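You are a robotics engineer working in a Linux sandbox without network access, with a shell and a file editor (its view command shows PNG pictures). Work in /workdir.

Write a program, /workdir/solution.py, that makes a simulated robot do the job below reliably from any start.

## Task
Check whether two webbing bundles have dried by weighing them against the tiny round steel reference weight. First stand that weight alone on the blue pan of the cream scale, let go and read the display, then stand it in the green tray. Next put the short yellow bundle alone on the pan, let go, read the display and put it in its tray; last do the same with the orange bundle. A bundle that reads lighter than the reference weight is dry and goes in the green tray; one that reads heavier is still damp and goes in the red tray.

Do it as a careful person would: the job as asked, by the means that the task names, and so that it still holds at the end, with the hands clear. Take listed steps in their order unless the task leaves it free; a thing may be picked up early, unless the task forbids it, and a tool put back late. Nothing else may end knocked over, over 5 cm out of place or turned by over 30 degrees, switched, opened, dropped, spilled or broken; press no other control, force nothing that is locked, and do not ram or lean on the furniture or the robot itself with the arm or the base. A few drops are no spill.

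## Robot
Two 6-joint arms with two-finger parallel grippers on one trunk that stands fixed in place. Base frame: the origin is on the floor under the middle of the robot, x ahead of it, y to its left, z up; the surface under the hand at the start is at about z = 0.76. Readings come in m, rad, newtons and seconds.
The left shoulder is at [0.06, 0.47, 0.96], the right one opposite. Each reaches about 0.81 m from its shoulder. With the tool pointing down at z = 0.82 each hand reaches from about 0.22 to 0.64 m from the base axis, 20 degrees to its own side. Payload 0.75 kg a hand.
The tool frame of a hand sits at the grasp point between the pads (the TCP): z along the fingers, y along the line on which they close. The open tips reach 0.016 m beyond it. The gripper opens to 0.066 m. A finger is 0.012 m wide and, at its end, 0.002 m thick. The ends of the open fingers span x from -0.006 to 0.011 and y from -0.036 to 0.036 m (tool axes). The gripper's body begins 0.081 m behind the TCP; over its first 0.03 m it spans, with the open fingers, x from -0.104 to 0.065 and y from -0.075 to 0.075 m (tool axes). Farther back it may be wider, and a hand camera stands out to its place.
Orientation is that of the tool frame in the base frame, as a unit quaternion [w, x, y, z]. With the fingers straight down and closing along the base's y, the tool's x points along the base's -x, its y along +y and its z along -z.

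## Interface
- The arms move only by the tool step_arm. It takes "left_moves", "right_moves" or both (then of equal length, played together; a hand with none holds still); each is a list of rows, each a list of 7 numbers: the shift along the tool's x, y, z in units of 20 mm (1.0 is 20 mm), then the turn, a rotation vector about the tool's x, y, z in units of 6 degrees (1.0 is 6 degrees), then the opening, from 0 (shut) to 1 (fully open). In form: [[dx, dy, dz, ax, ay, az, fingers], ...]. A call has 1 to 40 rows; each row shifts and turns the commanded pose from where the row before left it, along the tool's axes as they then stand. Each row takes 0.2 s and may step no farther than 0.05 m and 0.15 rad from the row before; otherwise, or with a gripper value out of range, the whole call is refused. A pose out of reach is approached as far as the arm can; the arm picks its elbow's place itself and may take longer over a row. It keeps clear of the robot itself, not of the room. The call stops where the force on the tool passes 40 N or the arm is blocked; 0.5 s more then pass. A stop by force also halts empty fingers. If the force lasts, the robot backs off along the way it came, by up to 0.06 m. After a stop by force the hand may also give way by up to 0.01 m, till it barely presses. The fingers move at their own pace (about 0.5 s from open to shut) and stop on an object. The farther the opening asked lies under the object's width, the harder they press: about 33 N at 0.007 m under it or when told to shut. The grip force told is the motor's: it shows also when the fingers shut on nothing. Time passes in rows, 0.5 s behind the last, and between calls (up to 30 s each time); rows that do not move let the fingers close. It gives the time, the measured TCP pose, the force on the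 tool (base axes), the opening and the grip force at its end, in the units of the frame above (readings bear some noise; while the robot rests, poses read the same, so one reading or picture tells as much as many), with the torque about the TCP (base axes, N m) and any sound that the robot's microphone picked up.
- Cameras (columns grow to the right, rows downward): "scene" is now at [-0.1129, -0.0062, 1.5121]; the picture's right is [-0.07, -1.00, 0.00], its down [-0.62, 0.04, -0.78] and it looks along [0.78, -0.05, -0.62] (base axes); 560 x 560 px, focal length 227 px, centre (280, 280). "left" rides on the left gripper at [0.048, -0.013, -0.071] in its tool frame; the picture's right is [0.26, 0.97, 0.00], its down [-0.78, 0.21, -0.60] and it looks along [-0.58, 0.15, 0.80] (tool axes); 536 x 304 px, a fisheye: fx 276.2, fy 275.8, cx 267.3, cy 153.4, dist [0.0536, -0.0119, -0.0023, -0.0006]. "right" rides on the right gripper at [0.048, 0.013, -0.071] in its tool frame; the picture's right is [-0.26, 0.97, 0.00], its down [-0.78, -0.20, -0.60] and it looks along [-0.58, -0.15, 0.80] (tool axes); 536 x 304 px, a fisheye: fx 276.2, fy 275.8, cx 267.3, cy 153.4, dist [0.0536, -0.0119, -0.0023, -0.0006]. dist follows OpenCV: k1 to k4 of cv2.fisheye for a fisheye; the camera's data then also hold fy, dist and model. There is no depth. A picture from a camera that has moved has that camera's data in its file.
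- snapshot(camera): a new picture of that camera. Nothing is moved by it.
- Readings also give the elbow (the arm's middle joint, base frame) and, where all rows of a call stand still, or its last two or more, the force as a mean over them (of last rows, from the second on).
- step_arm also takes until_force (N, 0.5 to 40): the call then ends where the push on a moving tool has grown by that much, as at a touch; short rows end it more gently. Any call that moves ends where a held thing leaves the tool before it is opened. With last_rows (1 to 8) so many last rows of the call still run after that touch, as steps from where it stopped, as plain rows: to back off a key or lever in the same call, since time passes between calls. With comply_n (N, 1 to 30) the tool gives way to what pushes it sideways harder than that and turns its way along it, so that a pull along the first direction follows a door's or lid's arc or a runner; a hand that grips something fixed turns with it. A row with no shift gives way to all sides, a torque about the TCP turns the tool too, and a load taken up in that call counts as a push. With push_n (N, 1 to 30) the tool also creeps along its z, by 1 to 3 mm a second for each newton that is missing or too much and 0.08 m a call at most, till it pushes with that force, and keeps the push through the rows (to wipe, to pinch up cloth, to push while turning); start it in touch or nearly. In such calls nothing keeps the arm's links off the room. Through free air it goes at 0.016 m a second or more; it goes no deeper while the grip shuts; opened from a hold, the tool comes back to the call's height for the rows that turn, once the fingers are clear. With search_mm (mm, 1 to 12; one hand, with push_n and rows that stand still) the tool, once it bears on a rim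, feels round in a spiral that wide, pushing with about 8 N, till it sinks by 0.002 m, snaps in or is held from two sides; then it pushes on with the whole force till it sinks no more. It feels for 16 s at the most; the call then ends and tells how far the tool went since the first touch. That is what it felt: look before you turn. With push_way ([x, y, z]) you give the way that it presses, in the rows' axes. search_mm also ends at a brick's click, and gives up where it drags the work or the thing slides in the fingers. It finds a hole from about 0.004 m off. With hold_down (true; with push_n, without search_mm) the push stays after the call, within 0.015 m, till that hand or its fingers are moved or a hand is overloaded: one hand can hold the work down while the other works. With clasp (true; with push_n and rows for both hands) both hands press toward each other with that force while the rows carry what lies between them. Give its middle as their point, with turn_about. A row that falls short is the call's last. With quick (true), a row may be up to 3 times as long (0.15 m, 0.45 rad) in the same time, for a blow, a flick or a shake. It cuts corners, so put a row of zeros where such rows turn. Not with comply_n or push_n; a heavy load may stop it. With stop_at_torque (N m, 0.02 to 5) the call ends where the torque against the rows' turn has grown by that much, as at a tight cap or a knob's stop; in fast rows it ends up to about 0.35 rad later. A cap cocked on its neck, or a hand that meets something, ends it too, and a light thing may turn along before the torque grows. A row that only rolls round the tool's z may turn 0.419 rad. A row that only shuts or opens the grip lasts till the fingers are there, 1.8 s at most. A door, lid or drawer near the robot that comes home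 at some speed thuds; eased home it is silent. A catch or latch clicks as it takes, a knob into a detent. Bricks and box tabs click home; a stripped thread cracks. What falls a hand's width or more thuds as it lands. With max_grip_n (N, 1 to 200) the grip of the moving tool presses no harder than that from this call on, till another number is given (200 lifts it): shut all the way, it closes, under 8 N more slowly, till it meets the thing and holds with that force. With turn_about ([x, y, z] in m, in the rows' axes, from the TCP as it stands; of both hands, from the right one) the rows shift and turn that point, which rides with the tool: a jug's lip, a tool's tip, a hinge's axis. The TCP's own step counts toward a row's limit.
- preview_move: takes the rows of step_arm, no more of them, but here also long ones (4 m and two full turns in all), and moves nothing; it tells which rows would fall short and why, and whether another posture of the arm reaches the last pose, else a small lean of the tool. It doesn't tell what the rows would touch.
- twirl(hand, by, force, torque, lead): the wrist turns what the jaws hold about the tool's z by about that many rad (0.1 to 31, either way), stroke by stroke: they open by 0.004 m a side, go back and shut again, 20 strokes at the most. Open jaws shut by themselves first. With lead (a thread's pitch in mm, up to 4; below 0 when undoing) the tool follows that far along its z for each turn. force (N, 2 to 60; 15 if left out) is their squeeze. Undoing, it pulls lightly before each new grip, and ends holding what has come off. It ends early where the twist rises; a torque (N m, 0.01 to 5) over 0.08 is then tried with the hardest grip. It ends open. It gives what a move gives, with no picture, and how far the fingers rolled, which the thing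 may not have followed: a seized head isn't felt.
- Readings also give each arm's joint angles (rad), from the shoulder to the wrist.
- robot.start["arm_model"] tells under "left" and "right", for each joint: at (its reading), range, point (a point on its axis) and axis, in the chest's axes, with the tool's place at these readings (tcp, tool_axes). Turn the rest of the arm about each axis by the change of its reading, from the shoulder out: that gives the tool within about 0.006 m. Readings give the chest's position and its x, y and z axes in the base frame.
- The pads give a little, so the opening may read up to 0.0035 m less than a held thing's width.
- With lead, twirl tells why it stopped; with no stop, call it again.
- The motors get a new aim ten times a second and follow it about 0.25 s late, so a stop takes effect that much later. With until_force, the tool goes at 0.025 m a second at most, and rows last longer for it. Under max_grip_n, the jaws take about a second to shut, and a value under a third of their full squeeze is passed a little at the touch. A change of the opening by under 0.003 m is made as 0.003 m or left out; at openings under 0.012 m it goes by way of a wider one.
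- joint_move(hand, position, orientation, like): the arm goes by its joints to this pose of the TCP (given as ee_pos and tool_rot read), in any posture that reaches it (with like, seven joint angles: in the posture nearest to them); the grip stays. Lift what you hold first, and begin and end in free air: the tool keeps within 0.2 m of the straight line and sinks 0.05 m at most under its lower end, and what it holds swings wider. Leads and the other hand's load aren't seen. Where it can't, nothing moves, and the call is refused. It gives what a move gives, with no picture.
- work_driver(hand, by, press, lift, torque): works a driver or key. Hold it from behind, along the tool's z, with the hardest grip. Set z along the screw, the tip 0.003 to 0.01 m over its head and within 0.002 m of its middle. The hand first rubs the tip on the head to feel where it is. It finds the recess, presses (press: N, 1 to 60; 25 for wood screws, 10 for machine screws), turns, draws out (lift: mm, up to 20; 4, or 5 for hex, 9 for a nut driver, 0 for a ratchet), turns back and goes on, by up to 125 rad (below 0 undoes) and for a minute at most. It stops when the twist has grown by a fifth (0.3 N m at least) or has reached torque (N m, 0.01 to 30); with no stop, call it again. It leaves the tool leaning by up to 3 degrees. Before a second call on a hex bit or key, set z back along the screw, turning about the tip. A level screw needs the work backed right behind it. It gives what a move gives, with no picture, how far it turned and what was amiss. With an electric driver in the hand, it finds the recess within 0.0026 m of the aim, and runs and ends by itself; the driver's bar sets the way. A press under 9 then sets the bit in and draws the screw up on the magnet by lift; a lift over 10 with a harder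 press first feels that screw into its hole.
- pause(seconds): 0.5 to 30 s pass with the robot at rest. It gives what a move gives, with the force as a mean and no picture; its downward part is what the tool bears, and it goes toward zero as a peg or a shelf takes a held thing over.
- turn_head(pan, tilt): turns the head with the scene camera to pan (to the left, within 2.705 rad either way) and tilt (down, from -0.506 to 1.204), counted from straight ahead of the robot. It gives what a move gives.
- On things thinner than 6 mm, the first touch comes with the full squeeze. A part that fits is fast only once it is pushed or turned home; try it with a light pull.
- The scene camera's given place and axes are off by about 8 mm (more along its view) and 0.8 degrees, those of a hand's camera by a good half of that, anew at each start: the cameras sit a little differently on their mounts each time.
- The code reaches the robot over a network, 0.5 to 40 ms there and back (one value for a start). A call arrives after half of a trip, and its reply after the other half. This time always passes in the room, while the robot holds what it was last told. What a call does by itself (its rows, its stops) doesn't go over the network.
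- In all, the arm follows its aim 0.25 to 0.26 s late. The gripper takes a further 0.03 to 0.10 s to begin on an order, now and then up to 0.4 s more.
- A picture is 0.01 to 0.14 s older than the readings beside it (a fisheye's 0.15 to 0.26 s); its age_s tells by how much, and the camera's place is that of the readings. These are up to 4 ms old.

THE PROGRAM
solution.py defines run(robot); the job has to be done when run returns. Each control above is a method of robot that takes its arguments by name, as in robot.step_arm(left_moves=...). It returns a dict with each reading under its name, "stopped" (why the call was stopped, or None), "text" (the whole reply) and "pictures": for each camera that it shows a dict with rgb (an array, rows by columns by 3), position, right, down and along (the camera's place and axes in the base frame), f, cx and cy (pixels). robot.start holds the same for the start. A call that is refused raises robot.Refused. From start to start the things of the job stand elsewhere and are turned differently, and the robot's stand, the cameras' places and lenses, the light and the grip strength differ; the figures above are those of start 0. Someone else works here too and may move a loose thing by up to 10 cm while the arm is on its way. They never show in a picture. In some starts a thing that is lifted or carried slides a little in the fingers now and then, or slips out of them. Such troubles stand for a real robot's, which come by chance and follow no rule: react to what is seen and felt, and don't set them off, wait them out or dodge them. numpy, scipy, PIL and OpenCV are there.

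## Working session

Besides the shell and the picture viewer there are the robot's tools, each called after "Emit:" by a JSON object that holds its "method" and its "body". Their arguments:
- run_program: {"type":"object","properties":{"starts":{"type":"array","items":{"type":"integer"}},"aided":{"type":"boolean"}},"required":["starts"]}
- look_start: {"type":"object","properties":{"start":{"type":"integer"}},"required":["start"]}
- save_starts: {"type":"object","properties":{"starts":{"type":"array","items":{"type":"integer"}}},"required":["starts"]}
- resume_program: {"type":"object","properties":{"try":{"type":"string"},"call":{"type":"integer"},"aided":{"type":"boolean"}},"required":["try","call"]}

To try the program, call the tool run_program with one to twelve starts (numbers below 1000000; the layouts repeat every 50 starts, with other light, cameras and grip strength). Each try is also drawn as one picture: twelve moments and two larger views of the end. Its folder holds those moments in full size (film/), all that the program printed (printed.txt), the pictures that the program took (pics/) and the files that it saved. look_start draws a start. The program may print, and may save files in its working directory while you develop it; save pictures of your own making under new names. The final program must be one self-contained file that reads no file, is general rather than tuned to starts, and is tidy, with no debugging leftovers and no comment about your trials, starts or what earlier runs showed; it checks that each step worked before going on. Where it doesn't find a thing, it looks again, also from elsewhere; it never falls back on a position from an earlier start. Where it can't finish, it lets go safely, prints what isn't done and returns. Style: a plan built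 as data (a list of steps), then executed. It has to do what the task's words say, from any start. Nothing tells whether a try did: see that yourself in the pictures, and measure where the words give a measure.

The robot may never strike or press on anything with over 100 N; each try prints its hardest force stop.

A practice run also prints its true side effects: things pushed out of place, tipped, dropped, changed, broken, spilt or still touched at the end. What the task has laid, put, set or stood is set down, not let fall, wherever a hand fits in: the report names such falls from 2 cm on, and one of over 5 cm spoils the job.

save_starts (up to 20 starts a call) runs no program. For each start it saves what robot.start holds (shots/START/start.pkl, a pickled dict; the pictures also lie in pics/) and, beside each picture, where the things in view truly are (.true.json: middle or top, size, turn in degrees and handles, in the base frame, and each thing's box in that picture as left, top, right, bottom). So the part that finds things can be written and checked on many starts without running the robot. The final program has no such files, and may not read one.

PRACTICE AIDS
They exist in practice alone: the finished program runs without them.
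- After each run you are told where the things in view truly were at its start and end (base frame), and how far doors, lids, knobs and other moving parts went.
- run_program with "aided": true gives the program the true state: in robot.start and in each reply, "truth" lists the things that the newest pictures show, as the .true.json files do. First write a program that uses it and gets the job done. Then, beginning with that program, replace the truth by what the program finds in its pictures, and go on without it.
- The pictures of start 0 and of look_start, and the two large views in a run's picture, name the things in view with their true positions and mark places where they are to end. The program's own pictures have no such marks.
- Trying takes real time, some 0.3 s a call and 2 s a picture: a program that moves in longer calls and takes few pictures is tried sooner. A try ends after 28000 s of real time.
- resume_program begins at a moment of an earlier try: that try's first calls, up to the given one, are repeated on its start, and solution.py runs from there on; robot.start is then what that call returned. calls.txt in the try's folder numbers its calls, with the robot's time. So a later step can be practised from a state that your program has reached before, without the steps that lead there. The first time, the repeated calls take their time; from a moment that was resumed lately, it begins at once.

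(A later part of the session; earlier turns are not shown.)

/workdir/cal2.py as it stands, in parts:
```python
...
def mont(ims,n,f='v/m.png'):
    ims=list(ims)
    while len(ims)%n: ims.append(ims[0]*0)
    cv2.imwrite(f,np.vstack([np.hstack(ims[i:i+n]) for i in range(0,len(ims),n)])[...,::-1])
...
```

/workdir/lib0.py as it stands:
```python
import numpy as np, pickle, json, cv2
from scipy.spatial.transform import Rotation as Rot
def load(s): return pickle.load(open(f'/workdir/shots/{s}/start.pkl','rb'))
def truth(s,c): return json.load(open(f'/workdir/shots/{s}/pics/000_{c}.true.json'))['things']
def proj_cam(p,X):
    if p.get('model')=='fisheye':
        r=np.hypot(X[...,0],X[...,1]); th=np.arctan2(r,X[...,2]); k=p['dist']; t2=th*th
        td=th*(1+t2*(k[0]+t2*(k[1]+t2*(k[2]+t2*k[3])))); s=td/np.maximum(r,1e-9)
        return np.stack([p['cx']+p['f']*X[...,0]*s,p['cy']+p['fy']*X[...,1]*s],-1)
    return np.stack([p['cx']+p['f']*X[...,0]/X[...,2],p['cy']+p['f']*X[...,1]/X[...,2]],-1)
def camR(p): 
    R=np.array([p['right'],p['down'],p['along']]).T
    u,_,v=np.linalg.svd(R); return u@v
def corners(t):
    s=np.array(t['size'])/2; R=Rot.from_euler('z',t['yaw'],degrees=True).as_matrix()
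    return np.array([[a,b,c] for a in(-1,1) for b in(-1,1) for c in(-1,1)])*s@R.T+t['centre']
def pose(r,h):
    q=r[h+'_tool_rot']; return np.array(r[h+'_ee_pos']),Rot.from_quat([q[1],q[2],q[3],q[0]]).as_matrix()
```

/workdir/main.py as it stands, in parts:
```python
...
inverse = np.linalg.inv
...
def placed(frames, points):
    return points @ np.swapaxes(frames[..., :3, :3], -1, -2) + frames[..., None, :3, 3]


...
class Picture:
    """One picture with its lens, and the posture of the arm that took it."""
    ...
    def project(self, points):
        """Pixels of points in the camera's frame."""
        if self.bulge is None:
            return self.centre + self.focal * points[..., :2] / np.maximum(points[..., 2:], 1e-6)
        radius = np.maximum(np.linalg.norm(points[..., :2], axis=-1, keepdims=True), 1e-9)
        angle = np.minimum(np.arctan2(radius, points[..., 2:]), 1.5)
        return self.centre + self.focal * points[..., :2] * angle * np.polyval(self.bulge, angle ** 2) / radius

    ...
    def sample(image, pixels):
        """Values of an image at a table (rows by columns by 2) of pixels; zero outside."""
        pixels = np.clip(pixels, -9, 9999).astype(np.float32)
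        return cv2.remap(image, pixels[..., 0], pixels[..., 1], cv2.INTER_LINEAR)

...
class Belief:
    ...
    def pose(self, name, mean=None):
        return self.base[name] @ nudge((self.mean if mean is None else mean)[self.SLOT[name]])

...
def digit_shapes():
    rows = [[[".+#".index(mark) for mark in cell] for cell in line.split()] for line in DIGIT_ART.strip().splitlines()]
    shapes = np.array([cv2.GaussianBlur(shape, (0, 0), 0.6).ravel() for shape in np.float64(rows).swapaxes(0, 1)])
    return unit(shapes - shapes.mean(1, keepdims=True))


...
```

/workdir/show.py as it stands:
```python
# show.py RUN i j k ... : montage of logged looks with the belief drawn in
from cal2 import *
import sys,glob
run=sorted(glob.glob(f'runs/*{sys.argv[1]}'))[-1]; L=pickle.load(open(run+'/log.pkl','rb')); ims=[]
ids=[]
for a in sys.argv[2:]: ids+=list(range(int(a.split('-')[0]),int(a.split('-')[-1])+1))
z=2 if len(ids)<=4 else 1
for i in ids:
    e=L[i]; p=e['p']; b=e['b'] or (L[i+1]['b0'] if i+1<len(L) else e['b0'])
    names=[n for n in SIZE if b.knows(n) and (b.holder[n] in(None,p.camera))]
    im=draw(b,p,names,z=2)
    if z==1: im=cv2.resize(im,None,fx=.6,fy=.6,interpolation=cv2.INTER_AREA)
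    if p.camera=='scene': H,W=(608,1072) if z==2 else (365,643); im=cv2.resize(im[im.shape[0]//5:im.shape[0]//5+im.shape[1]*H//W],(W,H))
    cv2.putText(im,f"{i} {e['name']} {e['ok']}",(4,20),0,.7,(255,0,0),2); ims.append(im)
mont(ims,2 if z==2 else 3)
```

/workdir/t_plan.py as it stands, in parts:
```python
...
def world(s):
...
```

View /workdir/runs/008_start0/film.png

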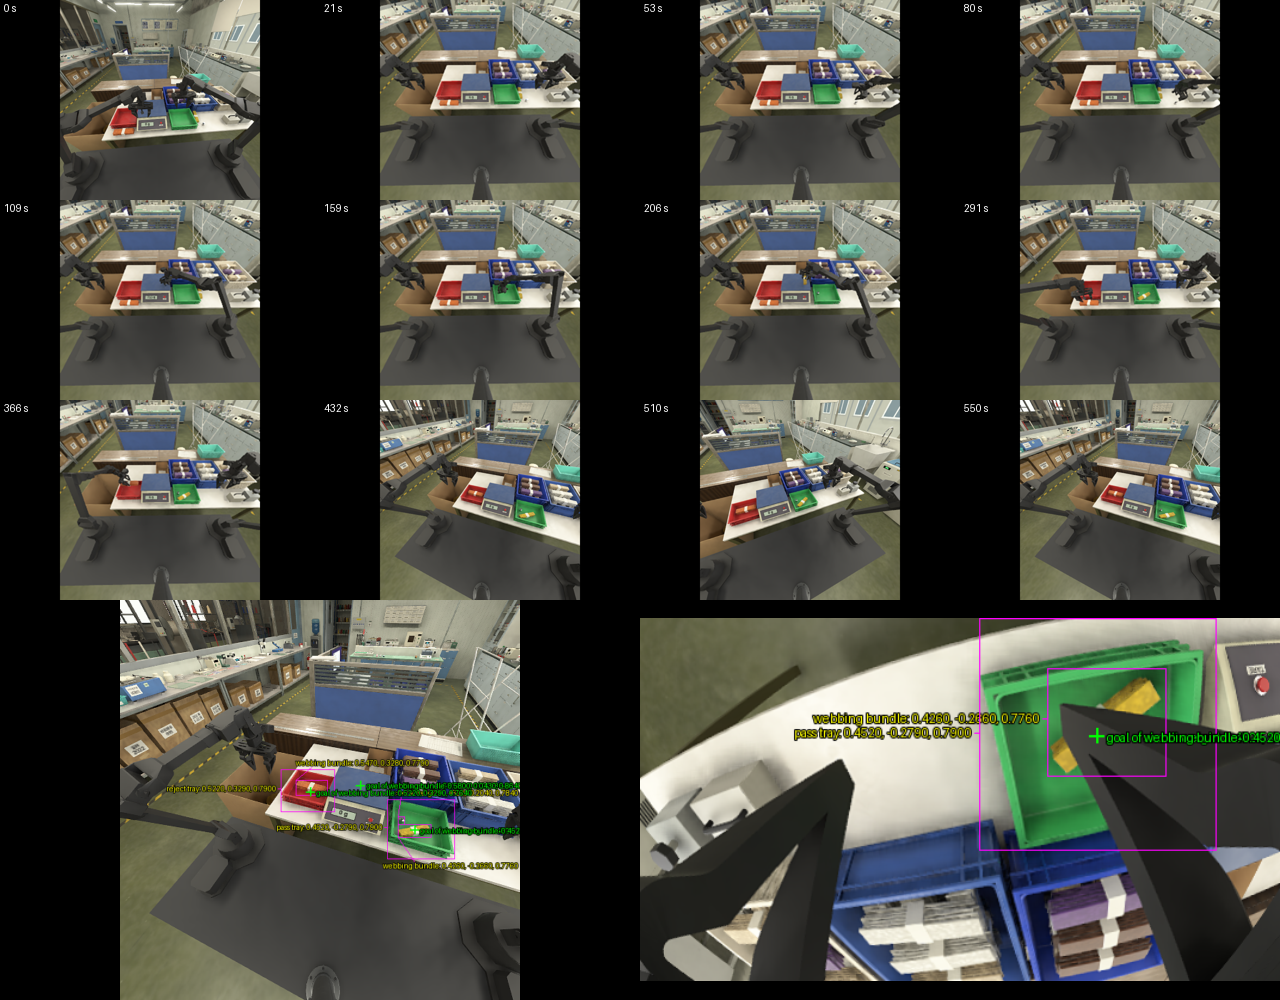

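```bash
cd /workdir && sed -e 's/np.float64//g' runs/008_start0/printed.txt | cut -c1-190 | sed -n 151,200p; python3 show.py 008_start0 4 10 11 13 15 16 36 38 47 54 55 72-75
```

```text
 #203   look60 orange ok change [0.1 0.1 0.2] [-0.1 -0.1 -0.0] true-err [-3.9 17.0 0.0] z0.879 -0.0  0.1s
 grip orange left [0.51  0.062 0.891] h-91 t30 r0 op66 gap3 off-8
 #204 l trav [0.51  0.087 0.966] h-91 t30 r0 err [0.4 0.6 4.8] rot [-0.4 -0.0 0.1] F[-15.5 9.7 -5.3] op65.8
 #205   look61 orange ok change [-1.3 -4.2 -0.7] [-0.6 0.2 -0.1] true-err [-4.4 16.6 0.0] z0.879 0.0  0.1s
 #206 l move [0.51  0.062 0.936] h-91 t30 r-0 err [-0.3 -0.6 -0.2] rot [0.1 0.1 -0.1] F[-18.1 14.0 -0.9] op65.8
 #207   look62 orange ok change [-0.6 -2.2 0.2] [-0.3 0.2 -0.2] true-err [-4.5 16.2 0.0] z0.879 0.0  0.0s
 #208 l move [0.509 0.062 0.921] h-91 t30 r-0 err [1.4 1.1 -0.6] rot [0.1 0.3 -0.2] F[0.2 0.0 4.5] op65.8
 #209   look63 orange ok change [-0.6 -0.9 -0.1] [-0.0 0.1 -0.1] true-err [-4.5 16.1 0.0] z0.879 -0.0  0.0s
 #210 l move [0.509 0.062 0.905] h-91 t30 r-0 err [0.4 -0.3 0.1] rot [-0.1 0.1 0.1] F[4.7 -1.7 5.5] op65.8
 #211 l move [0.509 0.062 0.891] h-91 t30 r-0 err [0.7 -0.0 0.6] rot [-0.1 0.1 0.3] F[3.7 -3.8 6.4] op65.8
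 #213 l move [0.51  0.061 0.92 ] h-91 t30 r0 err [-1.5 1.0 -10.6] rot [0.7 0.6 -0.2] F[0.7 -0.3 -10.9] op55.4
 #214   look64 orange ok change [1.3 -3.6 -3.0] [-0.3 -3.7 1.4] true-err [-1.6 16.6 -2.6] z0.898 1.1  0.0s
 #215 l trav [0.525 0.334 0.883] h-91 t34 r-0 err [0.5 -0.4 -1.5] rot [-0.3 0.3 0.3] F[3.8 0.2 4.5] op55.4
 #216   look65 orange ok change [0.5 0.5 1.7] [1.1 1.9 -0.5] true-err [-12.3 11.8 -1.8] z0.871 1.0  0.1s
 #217 l move [0.526 0.332 0.811] h-91 t32 r1 err [0.8 0.6 -0.3] rot [-0.2 0.0 -0.1] F[4.6 -0.6 4.6] op55.4
 #225 let go [0.531 0.332 0.792] h-91 t33 r2 thing [0.534 0.341 0.765] tilt 0.9
 #227 l move [0.531 0.332 0.832] h-91 t33 r2 err [2.4 -0.1 4.0] rot [-0.4 -0.1 0.3] F[-0.6 -0.4 -9.1] op66.1
 #228   look66 orange ok change [-3.0 2.9 1.0] [1.6 0.8 -1.4] true-err [-11.5 13.4 0.0] z0.779 -0.0  0.1s
orange: set down, red
 #229 l trav [0.43  0.348 0.919] h-15 t10 r0 err [1.5 -1.0 2.8] rot [0.2 -0.4 -0.2] F[4.1 -1.9 -2.8] op66.1
 #230   look67 orange ok change [-1.0 0.7 -5.0] [0.5 0.0 0.7] true-err [-11.0 12.8 -0.0] z0.779 0.5  0.1s
 #232   look68 orange ok change [-0.2 0.0 -0.0] [-0.0 -0.1 0.1] true-err [-11.0 12.7 -0.0] z0.779 0.6  0.1s
 #233 l trav [ 0.36  -0.157  0.857] h-75 t30 r0 err [-2.6 2.4 2.2] rot [-0.0 -0.4 -0.3] F[0.0 1.7 4.7] op66.1
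 #234   look69 yellow ok change [-30.1 -27.4 12.8] [-0.8 1.3 -8.5] true-err [9.3 -7.2 0.5] z0.776 1.6  0.2s
 #236   look70 yellow ok change [-1.3 -0.0 0.4] [0.0 -0.1 -0.0] true-err [10.1 -8.7 0.5] z0.776 1.5  0.1s
 #237 l trav [0.27 0.42 1.08] h-0 t0 r0 err [-1.1 -0.5 4.7] rot [0.3 -1.3 0.1] F[7.9 -0.9 4.3] op66.1
 #244 r trav [ 0.412 -0.735  0.864] h-30 t10 r0 err [7.8 6.4 10.2] rot [-0.9 -1.0 0.0] F[3.0 6.1 4.8] op64.7
 #245   look73 weight FAIL change [-0.0 0.0 0.0] [-0.0 -0.0 -0.0] true-err [-24.6 -554.7 -4.0] z0.784 [(0.02, 0.21, 7.6, (0.325)), (0.14, 0.36, 12.7, (0.65))] 0.4s
 #246 r trav [ 0.442 -0.733  0.87 ] h-75 t0 r0 err [-0.2 0.7 2.5] rot [-0.4 -0.0 0.0] F[-4.8 2.5 -1.8] op65.8
 #247   look74 weight FAIL change [0.0 -0.0 0.0] [-0.0 0.0 -0.0] true-err [-24.6 -554.7 -4.0] z0.784 [(0.02, 0.26, 7.4, (0.3)), (0.14, 0.34, 15.6, (0.5))] 0.4s
 #248 r trav [ 0.27 -0.42  1.08] h-0 t0 r0 err [-1.1 -1.8 5.0] rot [-0.6 -1.2 0.1] F[4.6 1.9 1.5] op65.8
 #252 r trav [ 0.323 -0.423  0.87 ] h30 t0 r0 err [3.4 1.0 7.0] rot [0.4 -1.3 0.2] F[6.8 1.1 4.2] op65.8
 #253   look76 weight FAIL change [-1.9 1.4 -2.2] [-0.0 -0.5 -0.0] true-err [-121.7 -210.2 -4.0] z0.784 [(0.02, 0.33, 10.0, (0.7)), (0.14, 0.33, 5.9, (0.575))] 0.5s
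 #254 r trav [ 0.341 -0.423  0.873] h75 t-10 r0 err [1.6 0.4 3.4] rot [0.5 -0.6 0.3] F[-3.3 -2.1 -4.1] op65.8
 #255   look77 weight FAIL change [-2.5 1.9 0.9] [0.4 0.4 0.1] true-err [-121.7 -210.2 -4.0] z0.784 [(0.02, 0.32, 12.1, (0.65)), (0.14, 0.44, 15.4, (0.3))] 0.5s
 #256 r trav [ 0.27 -0.42  1.08] h-0 t0 r0 err [-2.8 -0.8 5.1] rot [-0.5 -0.9 0.3] F[-0.7 -1.4 -5.1] op65.8
setback: weight is not to be seen
 #257 r move [ 0.267 -0.421  1.115] h-0 t1 r0 err [-1.5 -0.1 3.1] rot [-0.1 -0.6 0.1] F[-9.7 -2.2 -11.7] op65.8
 #259 r trav [ 0.27 -0.42  1.08] h-0 t0 r0 err [0.0 0.5 5.5] rot [-0.4 -1.0 0.1] F[7.7 0.1 7.8] op65.8
 #266 r trav [ 0.486 -0.704  0.864] h-30 t10 r0 err [-0.4 2.0 5.4] rot [0.1 -0.6 -0.1] F[-7.5 5.2 1.5] op65.8
 #267   look80 weight FAIL change [0.0 0.0 -0.0] [-0.0 -0.0 0.0] true-err [49.8 -523.8 -4.0] z0.784 [(0.02, 0.15, 7.8, (0.35)), (0.14, 0.32, 8.1, (0.55))] 0.5s
 #268 r trav [ 0.493 -0.73   0.87 ] h15 t0 r0 err [0.5 0.4 2.2] rot [-0.1 -0.2 0.2] F[-7.4 3.9 -3.1] op65.8
 #269   look81 weight FAIL change [-0.0 0.0 0.0] [0.0 -0.0 0.0] true-err [49.8 -523.8 -4.0] z0.784 [(0.02, 0.08, 4.2, (0.275)), (0.14, 0.38, 10.4, (0.625))] 0.5s
 #270 r trav [ 0.414 -0.734  0.864] h-30 t10 r0 err [8.7 0.9 6.1] rot [-0.4 -1.1 -1.2] F[15.8 -7.1 0.4] op65.5
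 #271   look82 weight FAIL change [0.0 -0.0 0.0] [-0.0 0.0 -0.0] true-err [-22.7 -554.0 -4.0] z0.784 [(0.02, 0.22, 6.7, (0.325)), (0.14, 0.34, 10.6, (0.725))] 0.5s
 #272 r trav [ 0.444 -0.732  0.87 ] h-75 t0 r0 err [0.2 -1.0 3.6] rot [-0.1 -0.2 0.2] F[-1.6 -0.8 -0.1] op65.8
 #273   look83 weight FAIL change [-0.0 0.0 0.0] [0.0 -0.0 0.0] true-err [-22.7 -554.0 -4.0] z0.784 [(0.02, 0.2, 17.6, (0.125)), (0.14, 0.36, 20.0, (0.5))] 0.5s
 #274 r trav [ 0.27 -0.42  1.08] h-0 t0 r0 err [-1.0 0.5 6.1] rot [-0.4 -1.2 -0.1] F[3.6 -1.0 1.6] op65.8
 #278 r trav [ 0.473 -0.645  0.864] h-15 t10 r0 err [1.1 1.5 6.0] rot [0.1 -0.4 0.0] F[-5.1 2.2 1.5] op65.8
 #279   look85 weight FAIL change [0.0 0.0 0.0] [-0.0 0.0 0.0] true-err [41.8 -455.7 -4.0] z0.784 [(0.02, 0.11, 6.5, (0.5)), (0.14, 0.37, 11.8, (0.65))] 0.5s
```

View /workdir/v/m.png

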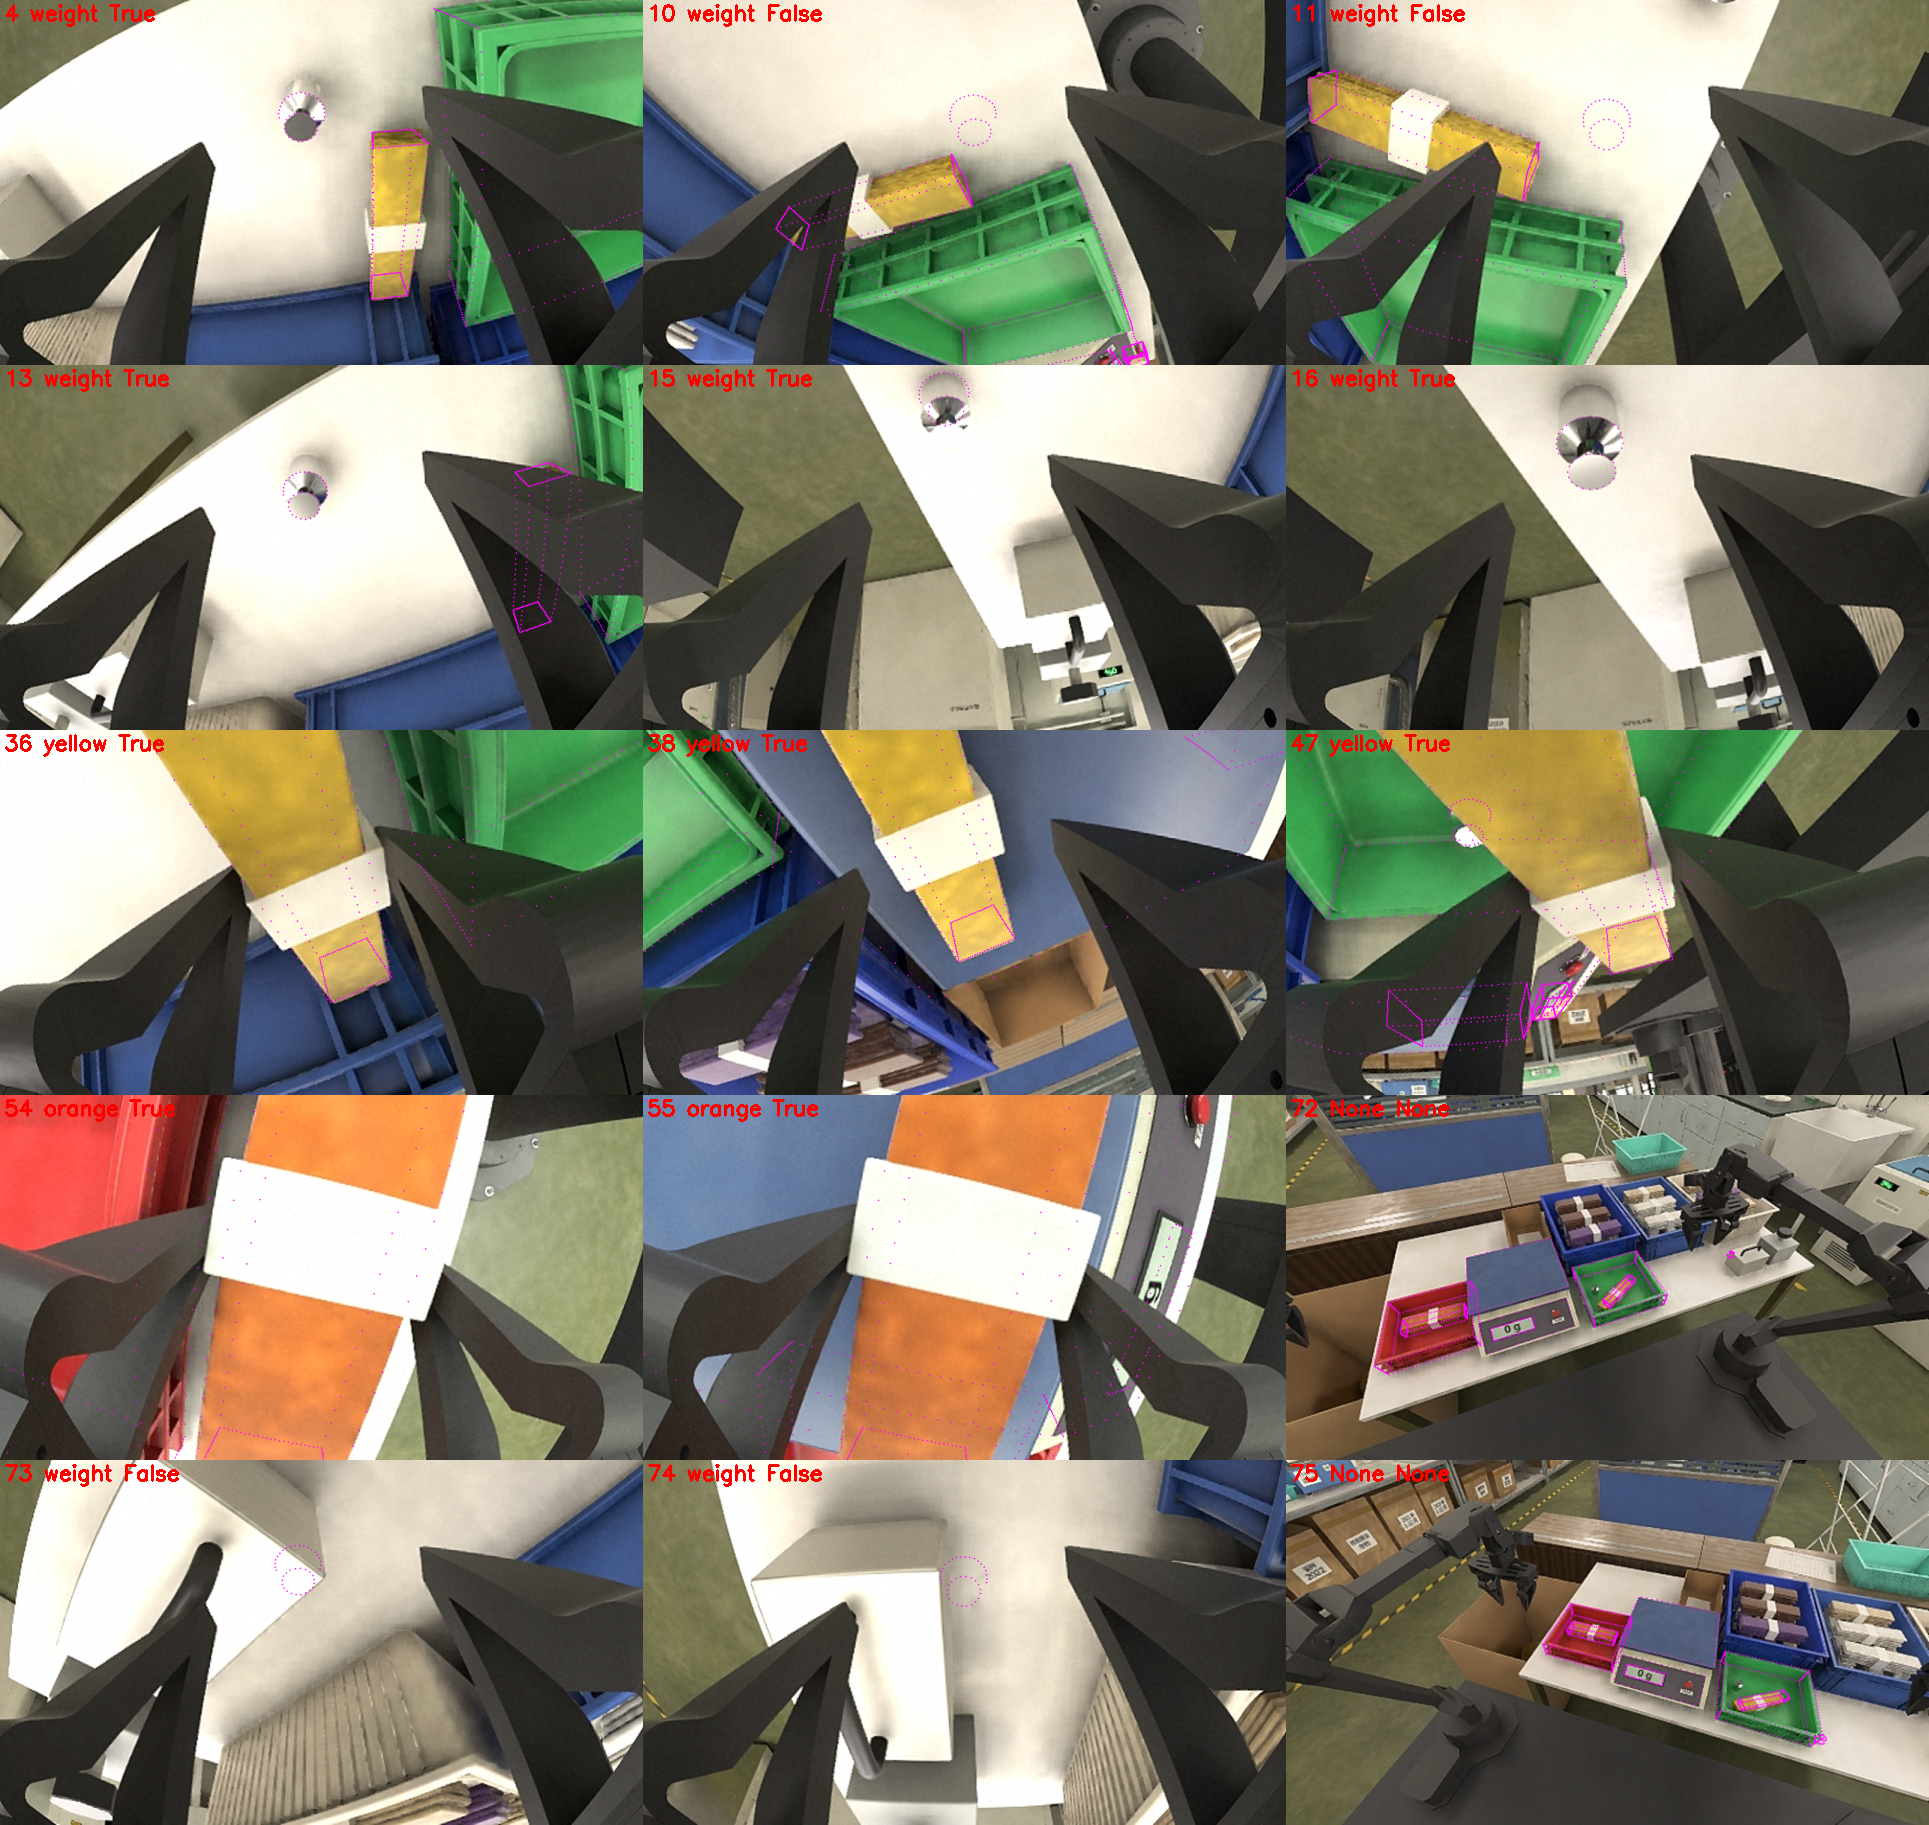

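```bash
cd /workdir && cat > m6.py <<'E'
from cal2 import *
from t_plan import world
ims=[]
for s in [0,5,9,12,14,19,27,33,41,44,46,49]:
    d=load(s)['pictures']['scene']; p=Picture('scene',d); b,_=world(s); dy=b.pose('green')[1,3]
    x,y=np.meshgrid(np.arange(.75,.22,-.002),np.arange(.9,-.85,-.002)+dy,indexing='ij')
    im=p.sample(p.rgb,p.project(placed(inverse(p.given_pose),np.dstack([x,y,0*x+.76]))))
    im[::25,::5]=(255,0,0); im[::5,::50]=(255,0,0); ims.append(im)
mont(ims,2)
E
python3 m6.py
```

```text
(no output)
```

View /workdir/v/m.png

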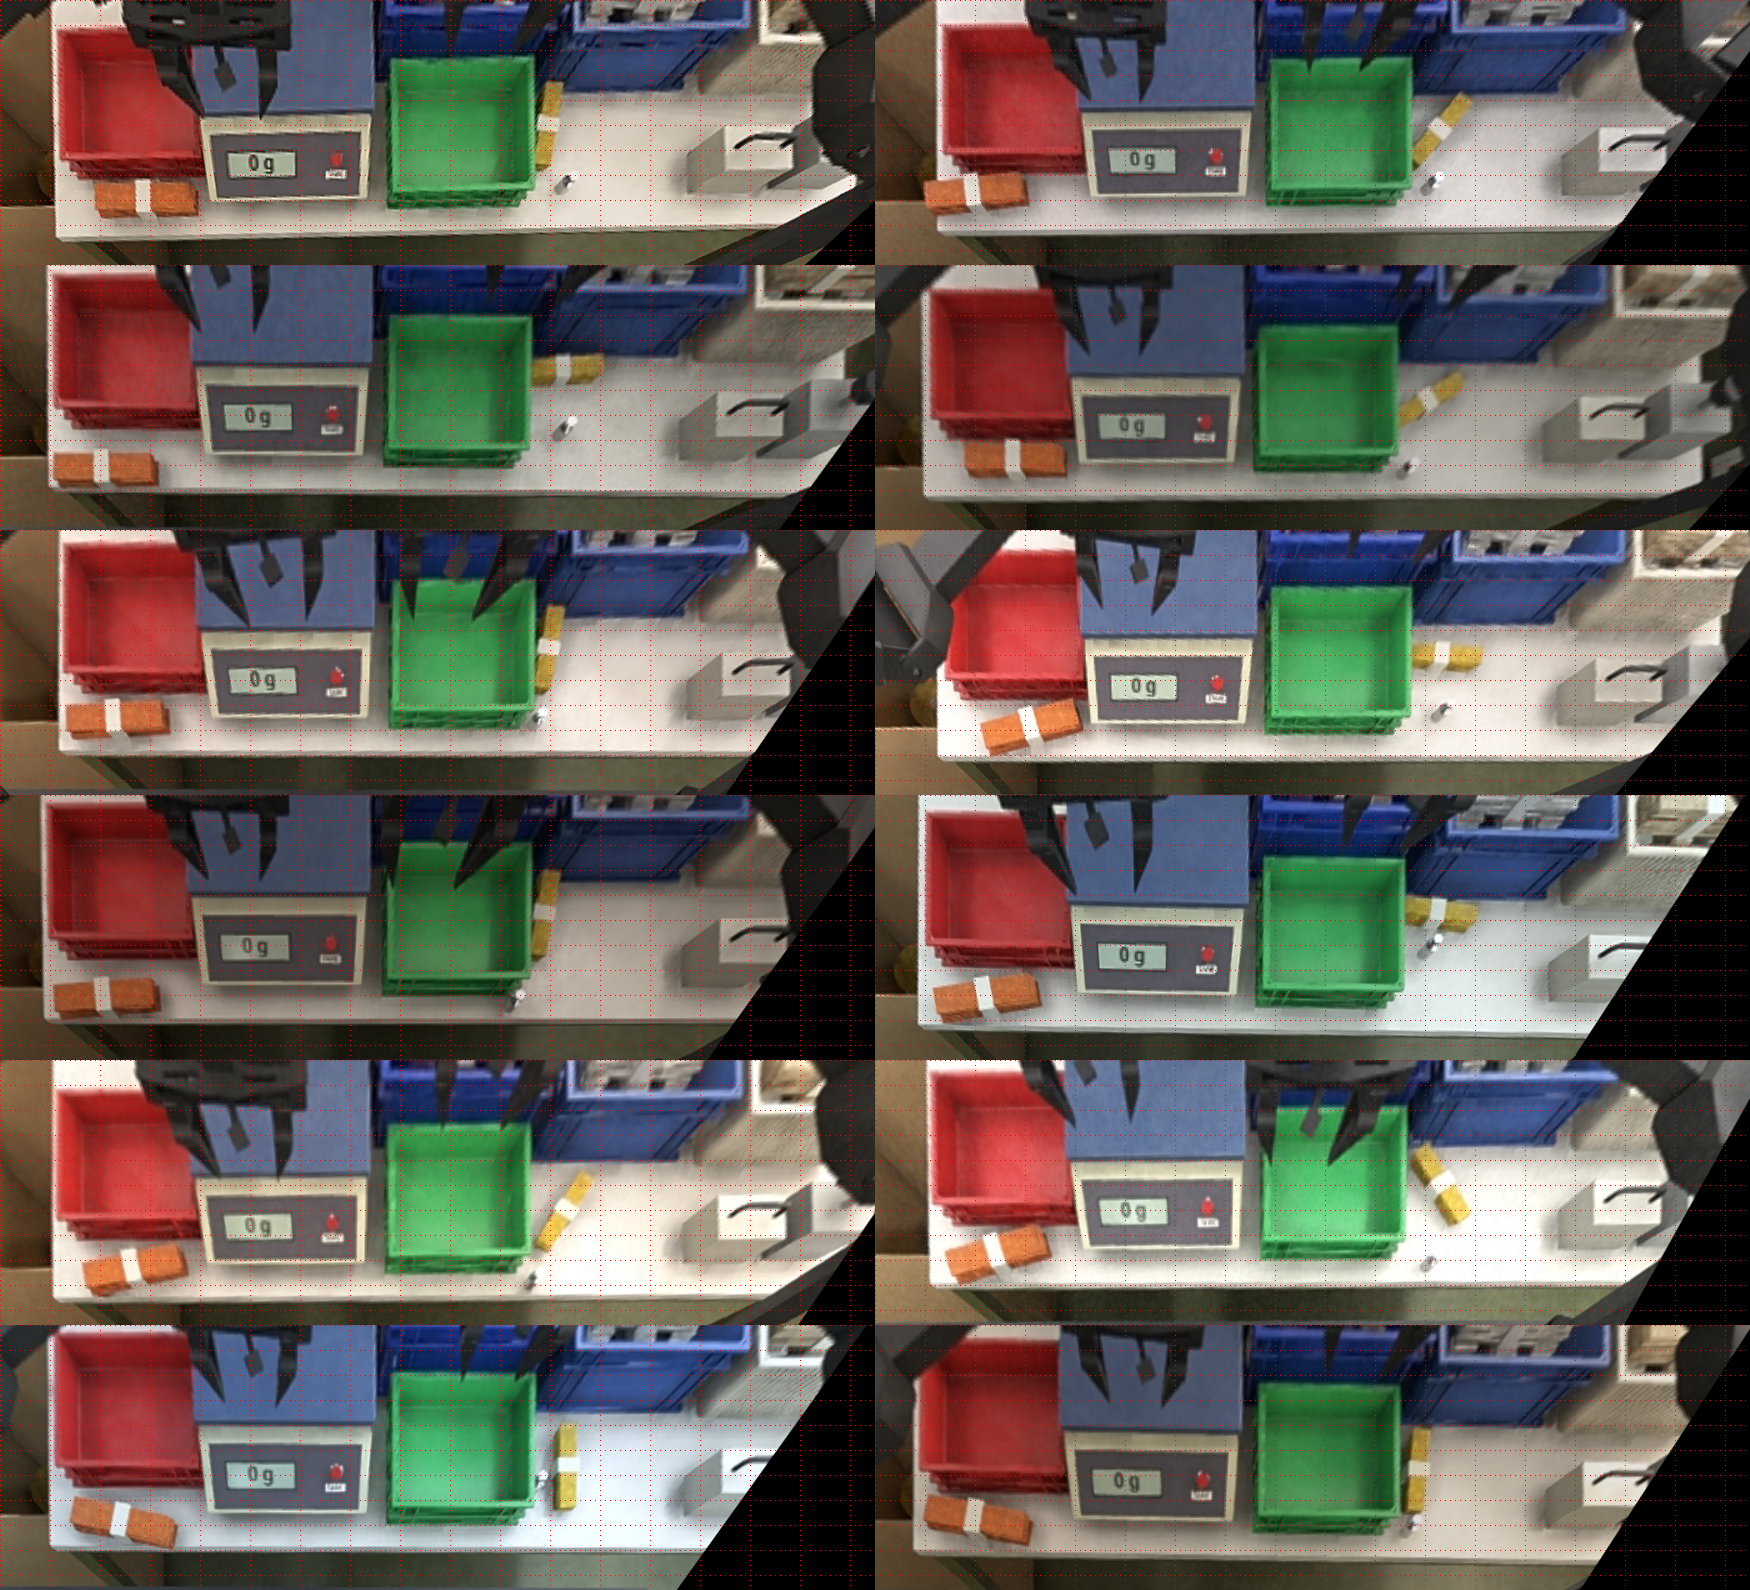

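```bash
cd /workdir && ls && cat build.sh && wc -l src/*.py && cat src/a_head.py src/b_geom.py
```

```text
__pycache__
an1.py
an2.py
build.sh
cal1.py
cal2.py
cal3.py
col.py
col2.py
col3.py
dev.py
dev_solution.py
devlog.py
fing.py
fr.py
lib0.py
m1.py
m2.py
m3.py
m4.py
m5.py
m6.py
main.py
meas.py
mont.py
pics
pnp0.py
runs
shots
show.py
solution.py
src
start0
t_plan.py
tab.py
v
vis0.py
wprof.py
#!/bin/sh
cd /workdir && cat src/[a-z]_*.py > main.py
   98 src/a_head.py
   97 src/b_geom.py
  167 src/c_pic.py
  111 src/d_belief.py
  240 src/e_see.py
  172 src/f_plan.py
   72 src/g_arm.py
  406 src/h_job.py
 1363 total
"""Weigh two webbing bundles against a steel reference weight and sort them into trays."""
import copy
from functools import cached_property
from itertools import islice, product
from typing import NamedTuple

import cv2
import numpy as np
from scipy.spatial.transform import Rotation

# Each step names a method of Job and gives its arguments.
PLAN = [
    ("survey",),
    ("put", "weight", "scale"),
    ("read", "weight"),
    ("put", "weight", "green"),
    ("put", "yellow", "scale"),
    ("read", "yellow"),
    ("sort", "yellow"),
    ("put", "orange", "scale"),
    ("read", "orange"),
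    ("sort", "orange"),
    ("finish",),
]

# ------------------------------------------------------------------ what the things are like
# Metres and radians. A thing's frame lies in the middle of its underside, with z up.

TABLE_Z = 0.76
HANDS = ("left", "right")
TRAYS = ("green", "red")
BUNDLES = ("yellow", "orange")
LOADS = ("weight",) + BUNDLES
SIZE = {
    "weight": np.array([0.024, 0.024, 0.040]),
    "yellow": np.array([0.154, 0.040, 0.025]),
    "orange": np.array([0.190, 0.060, 0.030]),
    "green": np.array([0.228, 0.248, 0.060]),
    "red": np.array([0.228, 0.248, 0.060]),
    "scale": np.array([0.380, 0.310, 0.104]),
}
# The coloured box that shows of a thing: a tray narrows downward, a bundle's white band is left out.
SHOWN = {"yellow": (0.153, 0.0325, 0.024, 0.003), "orange": (0.190, 0.053, 0.027, 0.003),
         "green": (0.238, 0.259, 0.060, 0.0015), "red": (0.238, 0.259, 0.060, 0.0015)}
TRAY_WALL, TRAY_FLOOR = 0.007, 0.004
CRATE_HEIGHT = 0.12
PAN_MIDDLE, PAN_HALF = np.array([0.055, 0.0, 0.104]), np.array([0.133, 0.153])
# Corners of the dark front panel and of the lit display, as the reader sees them, clockwise from top left.
PANEL = np.array([[-107, 133, 88], [-107, -133, 88], [-189, -133, 43], [-189, 133, 43]]) / 1000
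DISPLAY = np.array([[-130, 105, 75.7], [-130, -17, 75.7], [-163, -17, 57.5], [-163, 105, 57.5]]) / 1000
# Rims of the weight: radius, height and half the arc that shows toward the viewer.
WEIGHT_RIMS = [(0.008, 0.040, np.pi), (0.012, 0.025, 1.9)]
# Hue, leeway of the hue (degrees) and least saturation (of 255).
COLOUR = {"green": (128, 26, 60), "red": (1, 11, 90), "orange": (21, 6.5, 95),
          "yellow": (46, 10, 85), "blue": (225, 20, 100)}
# The display's digits. Their pitch and the width of the " g" behind them are shares of the display's width.
DIGIT_PITCH, UNIT_WIDTH = 0.142, 0.234
DIGIT_ART = """
...++#+... ...+++.... ...+##+... ...+#++... .....+#+.. ..+++++++. ...++#+... +#######+. ...+##+... ...++++...
..######+. .+####+... .+######+. .+######+. ....+###.. .+#######. ..######+. +########. .+######+. .+######..
.###..+##. .##+##+... .##+..+##. +##+..###. ...+####.. .+#+...... .+##..+#+. ......+##. .##+..+##. .##+..###.
.##+...##. ....##+... ......+##. ......+##. ...##+##.. .##+...... .##+...... .....+##.. .##+..+##. +##...+##.
.##....##+ ....##+... ......###. .....+##+. ..##..##.. .#######.. .##+++++.. .....##+.. .+##++##+. +##...+##+
.##....##+ ....##+... ....+###.. ...+###+.. .##...##.. .########. +########. ....##+... ..+#####.. .###.+###+
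.##....##+ ....##.... ...+##+... ....++##+. +#+...##.. .......##+ +##+..+##+ ...+##.... .##+..+##. .+#######+
.##+...##. ....##.... ..+##+.... ......+##. #########+ .......### .##....##+ ...##+.... +##....##+ ......+##.
.##+..+##. ....##.... .###...... +##...+##+ +#+######+ .++....##+ .##+...##+ ..+##+.... +##....##+ ..+...+##.
.+##++##+. .++####++. +####++++. .###++###. .....+##.. .###++###. .+##++###. ..+##..... .###..###. .###++##+.
..+####+.. .########. +########. ..#####+.. ......##.. ..+#####.. ..+####+.. ..+##..... ..######.. ..+####...
"""

# ------------------------------------------------------------------ what the robot is like

SHOULDER = {"left": np.array([0.06, 0.47, 0.96]), "right": np.array([0.06, -0.47, 0.96])}
UPPER_ARM, FOREARM, WRIST_TO_TCP = np.array([0.06, 0.0, 0.3]), 0.3, 0.2
FULL_OPENING = 0.066
# Outline of an open finger as the hand camera sees it, in the tool frame.
FINGER_OUTLINE = np.array([[13.7, 45.9, -10], [8.4, 33, 17.6], [-2, 33, 17.6], [-16.2, 36.6, -25]]) / 1000
# Cuts through a finger along the tool's z: z, least x, greatest x, thickness.
FINGER_CUTS = np.array([[17.6, -2, 8.5, 2], [0, -8, 12, 9], [-20, -15, 16, 17], [-40, -22, 22, 23],
                        [-55, -28, 28, 26], [-75, -30, 30, 26]]) / 1000
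# Least and greatest corner of the gripper's rail, its camera and the bracket opposite.
HAND_BLOCKS = np.array([[[-25, -75, -100], [25, 75, -75]], [[30, -35, -100], [65, 35, -70]],
                        [[-110, -35, -150], [-60, 35, -100]]]) / 1000
PINCH = np.array([0.003, 0.0, 0.010])
LONGEST_REACH = 0.598
# How far the command has to lead each joint for it to move, backward and forward.
JOINT_LAG = np.array([[-3, -44, -16, -4, -6, -4], [3.5, -2, 3, 4, 5, 5]]) / 1000
# Spread of the joints' errors at first, and what one radian of travel and one short move add to it.
JOINT_ERROR = np.array([25, 15, 25, 45, 40, 70]) / 1000
JOINT_DRIFT = np.array([25, 20, 25, 40, 40, 45]) / 1000
JOINT_PLAY = np.array([2, 2, 3, 5, 5, 7]) / 1000
# The range in which each joint is at ease, and how far beyond it begins to be strained.
JOINT_EASE = np.array([[-1.4, -1.0, 1.05, -0.6, 0.8, -2.0], [1.4, 0.8, 2.3, 0.6, 1.75, 2.0]])
JOINT_GIVE = np.array([0.5, 0.3, 0.35, 0.8, 0.35, 0.5])
PARKED = {"left": (0.27, 0.42, 1.08), "right": (0.27, -0.42, 1.08)}
# Metres a row.
BRISK, GENTLE = 0.022, 0.007


# ------------------------------------------------------------------ frames and kinematics

inverse = np.linalg.inv


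def shift(x=0.0, y=0.0, z=0.0):
    """Frames that are only shifted; the arguments may be arrays."""
    frames = np.zeros(np.broadcast(x, y, z).shape + (4, 4)) + np.eye(4)
    frames[..., 0, 3], frames[..., 1, 3], frames[..., 2, 3] = x, y, z
    return frames


def turn(axis, angle):
    """Frames that are only turned about "x", "y" or "z"; the angle may be an array."""
    i, j = {"x": (1, 2), "y": (2, 0), "z": (0, 1)}[axis]
    frames = np.zeros(np.shape(angle) + (4, 4)) + np.eye(4)
    frames[..., i, i] = frames[..., j, j] = np.cos(angle)
    frames[..., j, i], frames[..., i, j] = np.sin(angle), -np.sin(angle)
    return frames


def frame(position, axes):
    result = shift(*position)
    result[:3, :3] = axes
    return result


def nudge(step):
    """The frame reached by a shift and a rotation vector."""
    return frame(step[:3], cv2.Rodrigues(np.array(step[3:], float))[0])


def step_between(a, b):
    """The shift and rotation vector, in the axes of frame a, that lead to frame b."""
    step = inverse(a) @ b
    return np.r_[step[:3, 3], Rotation.from_matrix(step[:3, :3]).as_rotvec()]


def placed(frames, points):
    return points @ np.swapaxes(frames[..., :3, :3], -1, -2) + frames[..., None, :3, 3]


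def unit(vectors):
    return vectors / np.maximum(np.linalg.norm(vectors, axis=-1, keepdims=True), 1e-12)


def grid(*axes):
    return np.stack(np.meshgrid(*axes, indexing="ij"), -1).reshape(-1, len(axes))


def span(half, step):
    """Evenly spaced values from -half to half, with zero among them."""
    return np.linspace(-half, half, 2 * int(np.ceil(half / step)) + 1)


def pointing(heading, tilt):
    """Tool orientation that points down, with the tips leaning by tilt toward the heading."""
    return turn("z", heading) @ turn("y", np.pi - tilt)


def forward(hand, joints):
    """Tool frames for joint angles. Both arms count their angles the way the right one does."""
    q = np.moveaxis(joints, -1, 0)
    elbow = shift(*SHOULDER[hand]) @ turn("z", q[0]) @ turn("y", q[1]) @ shift(*UPPER_ARM)
    wrist = elbow @ turn("y", q[2]) @ shift(z=FOREARM)
    return wrist @ turn("z", q[3]) @ turn("y", q[4]) @ turn("z", q[5]) @ shift(z=WRIST_TO_TCP)


def joints_for(hand, tools):
    """Joint angles for tool frames; the elbow is straight where they are out of reach."""
    x, y, z = np.moveaxis(tools[..., :3, 3] - WRIST_TO_TCP * tools[..., :3, 2] - SHOULDER[hand], -1, 0)
    upper, crook = np.linalg.norm(UPPER_ARM), np.arctan2(UPPER_ARM[0], UPPER_ARM[2])
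    bend = np.arccos(np.clip((x * x + y * y + z * z - upper ** 2 - FOREARM ** 2) / (2 * upper * FOREARM), -1, 1))
    waist = np.arctan2(y, x)
    lean = np.arctan2(np.hypot(x, y), z) - np.arctan2(FOREARM * np.sin(bend), upper + FOREARM * np.cos(bend))
    rest = turn("y", -lean - bend) @ turn("z", -waist) @ tools
    return np.stack([waist, lean - crook, bend + crook, np.arctan2(rest[..., 1, 2], rest[..., 0, 2]),
                     np.arccos(np.clip(rest[..., 2, 2], -1, 1)), np.arctan2(rest[..., 2, 1], -rest[..., 2, 0])], -1)


def box_edges(low, high, step=0.012):
    """Points along the twelve edges of a box."""
    points = grid(*(np.linspace(a, b, 2 + int((b - a) / step)) for a, b in zip(low, high)))
    return points[(np.isclose(points, low) | np.isclose(points, high)).sum(1) >= 2]


def bounds(size):
    return size * [-0.5, -0.5, 0], size * [0.5, 0.5, 1]


def finger_points(opening, side):
    """Points along the edges of one finger, in the tool frame."""
    z = np.linspace(FINGER_CUTS[0, 0], FINGER_CUTS[-1, 0], 16)
    low, high, thickness = (np.interp(-z, -FINGER_CUTS[:, 0], FINGER_CUTS[:, k]) for k in (1, 2, 3))
    return np.vstack([np.c_[x, side * (opening / 2 + y), z] for x in (low, high) for y in (0 * z, thickness)])
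```

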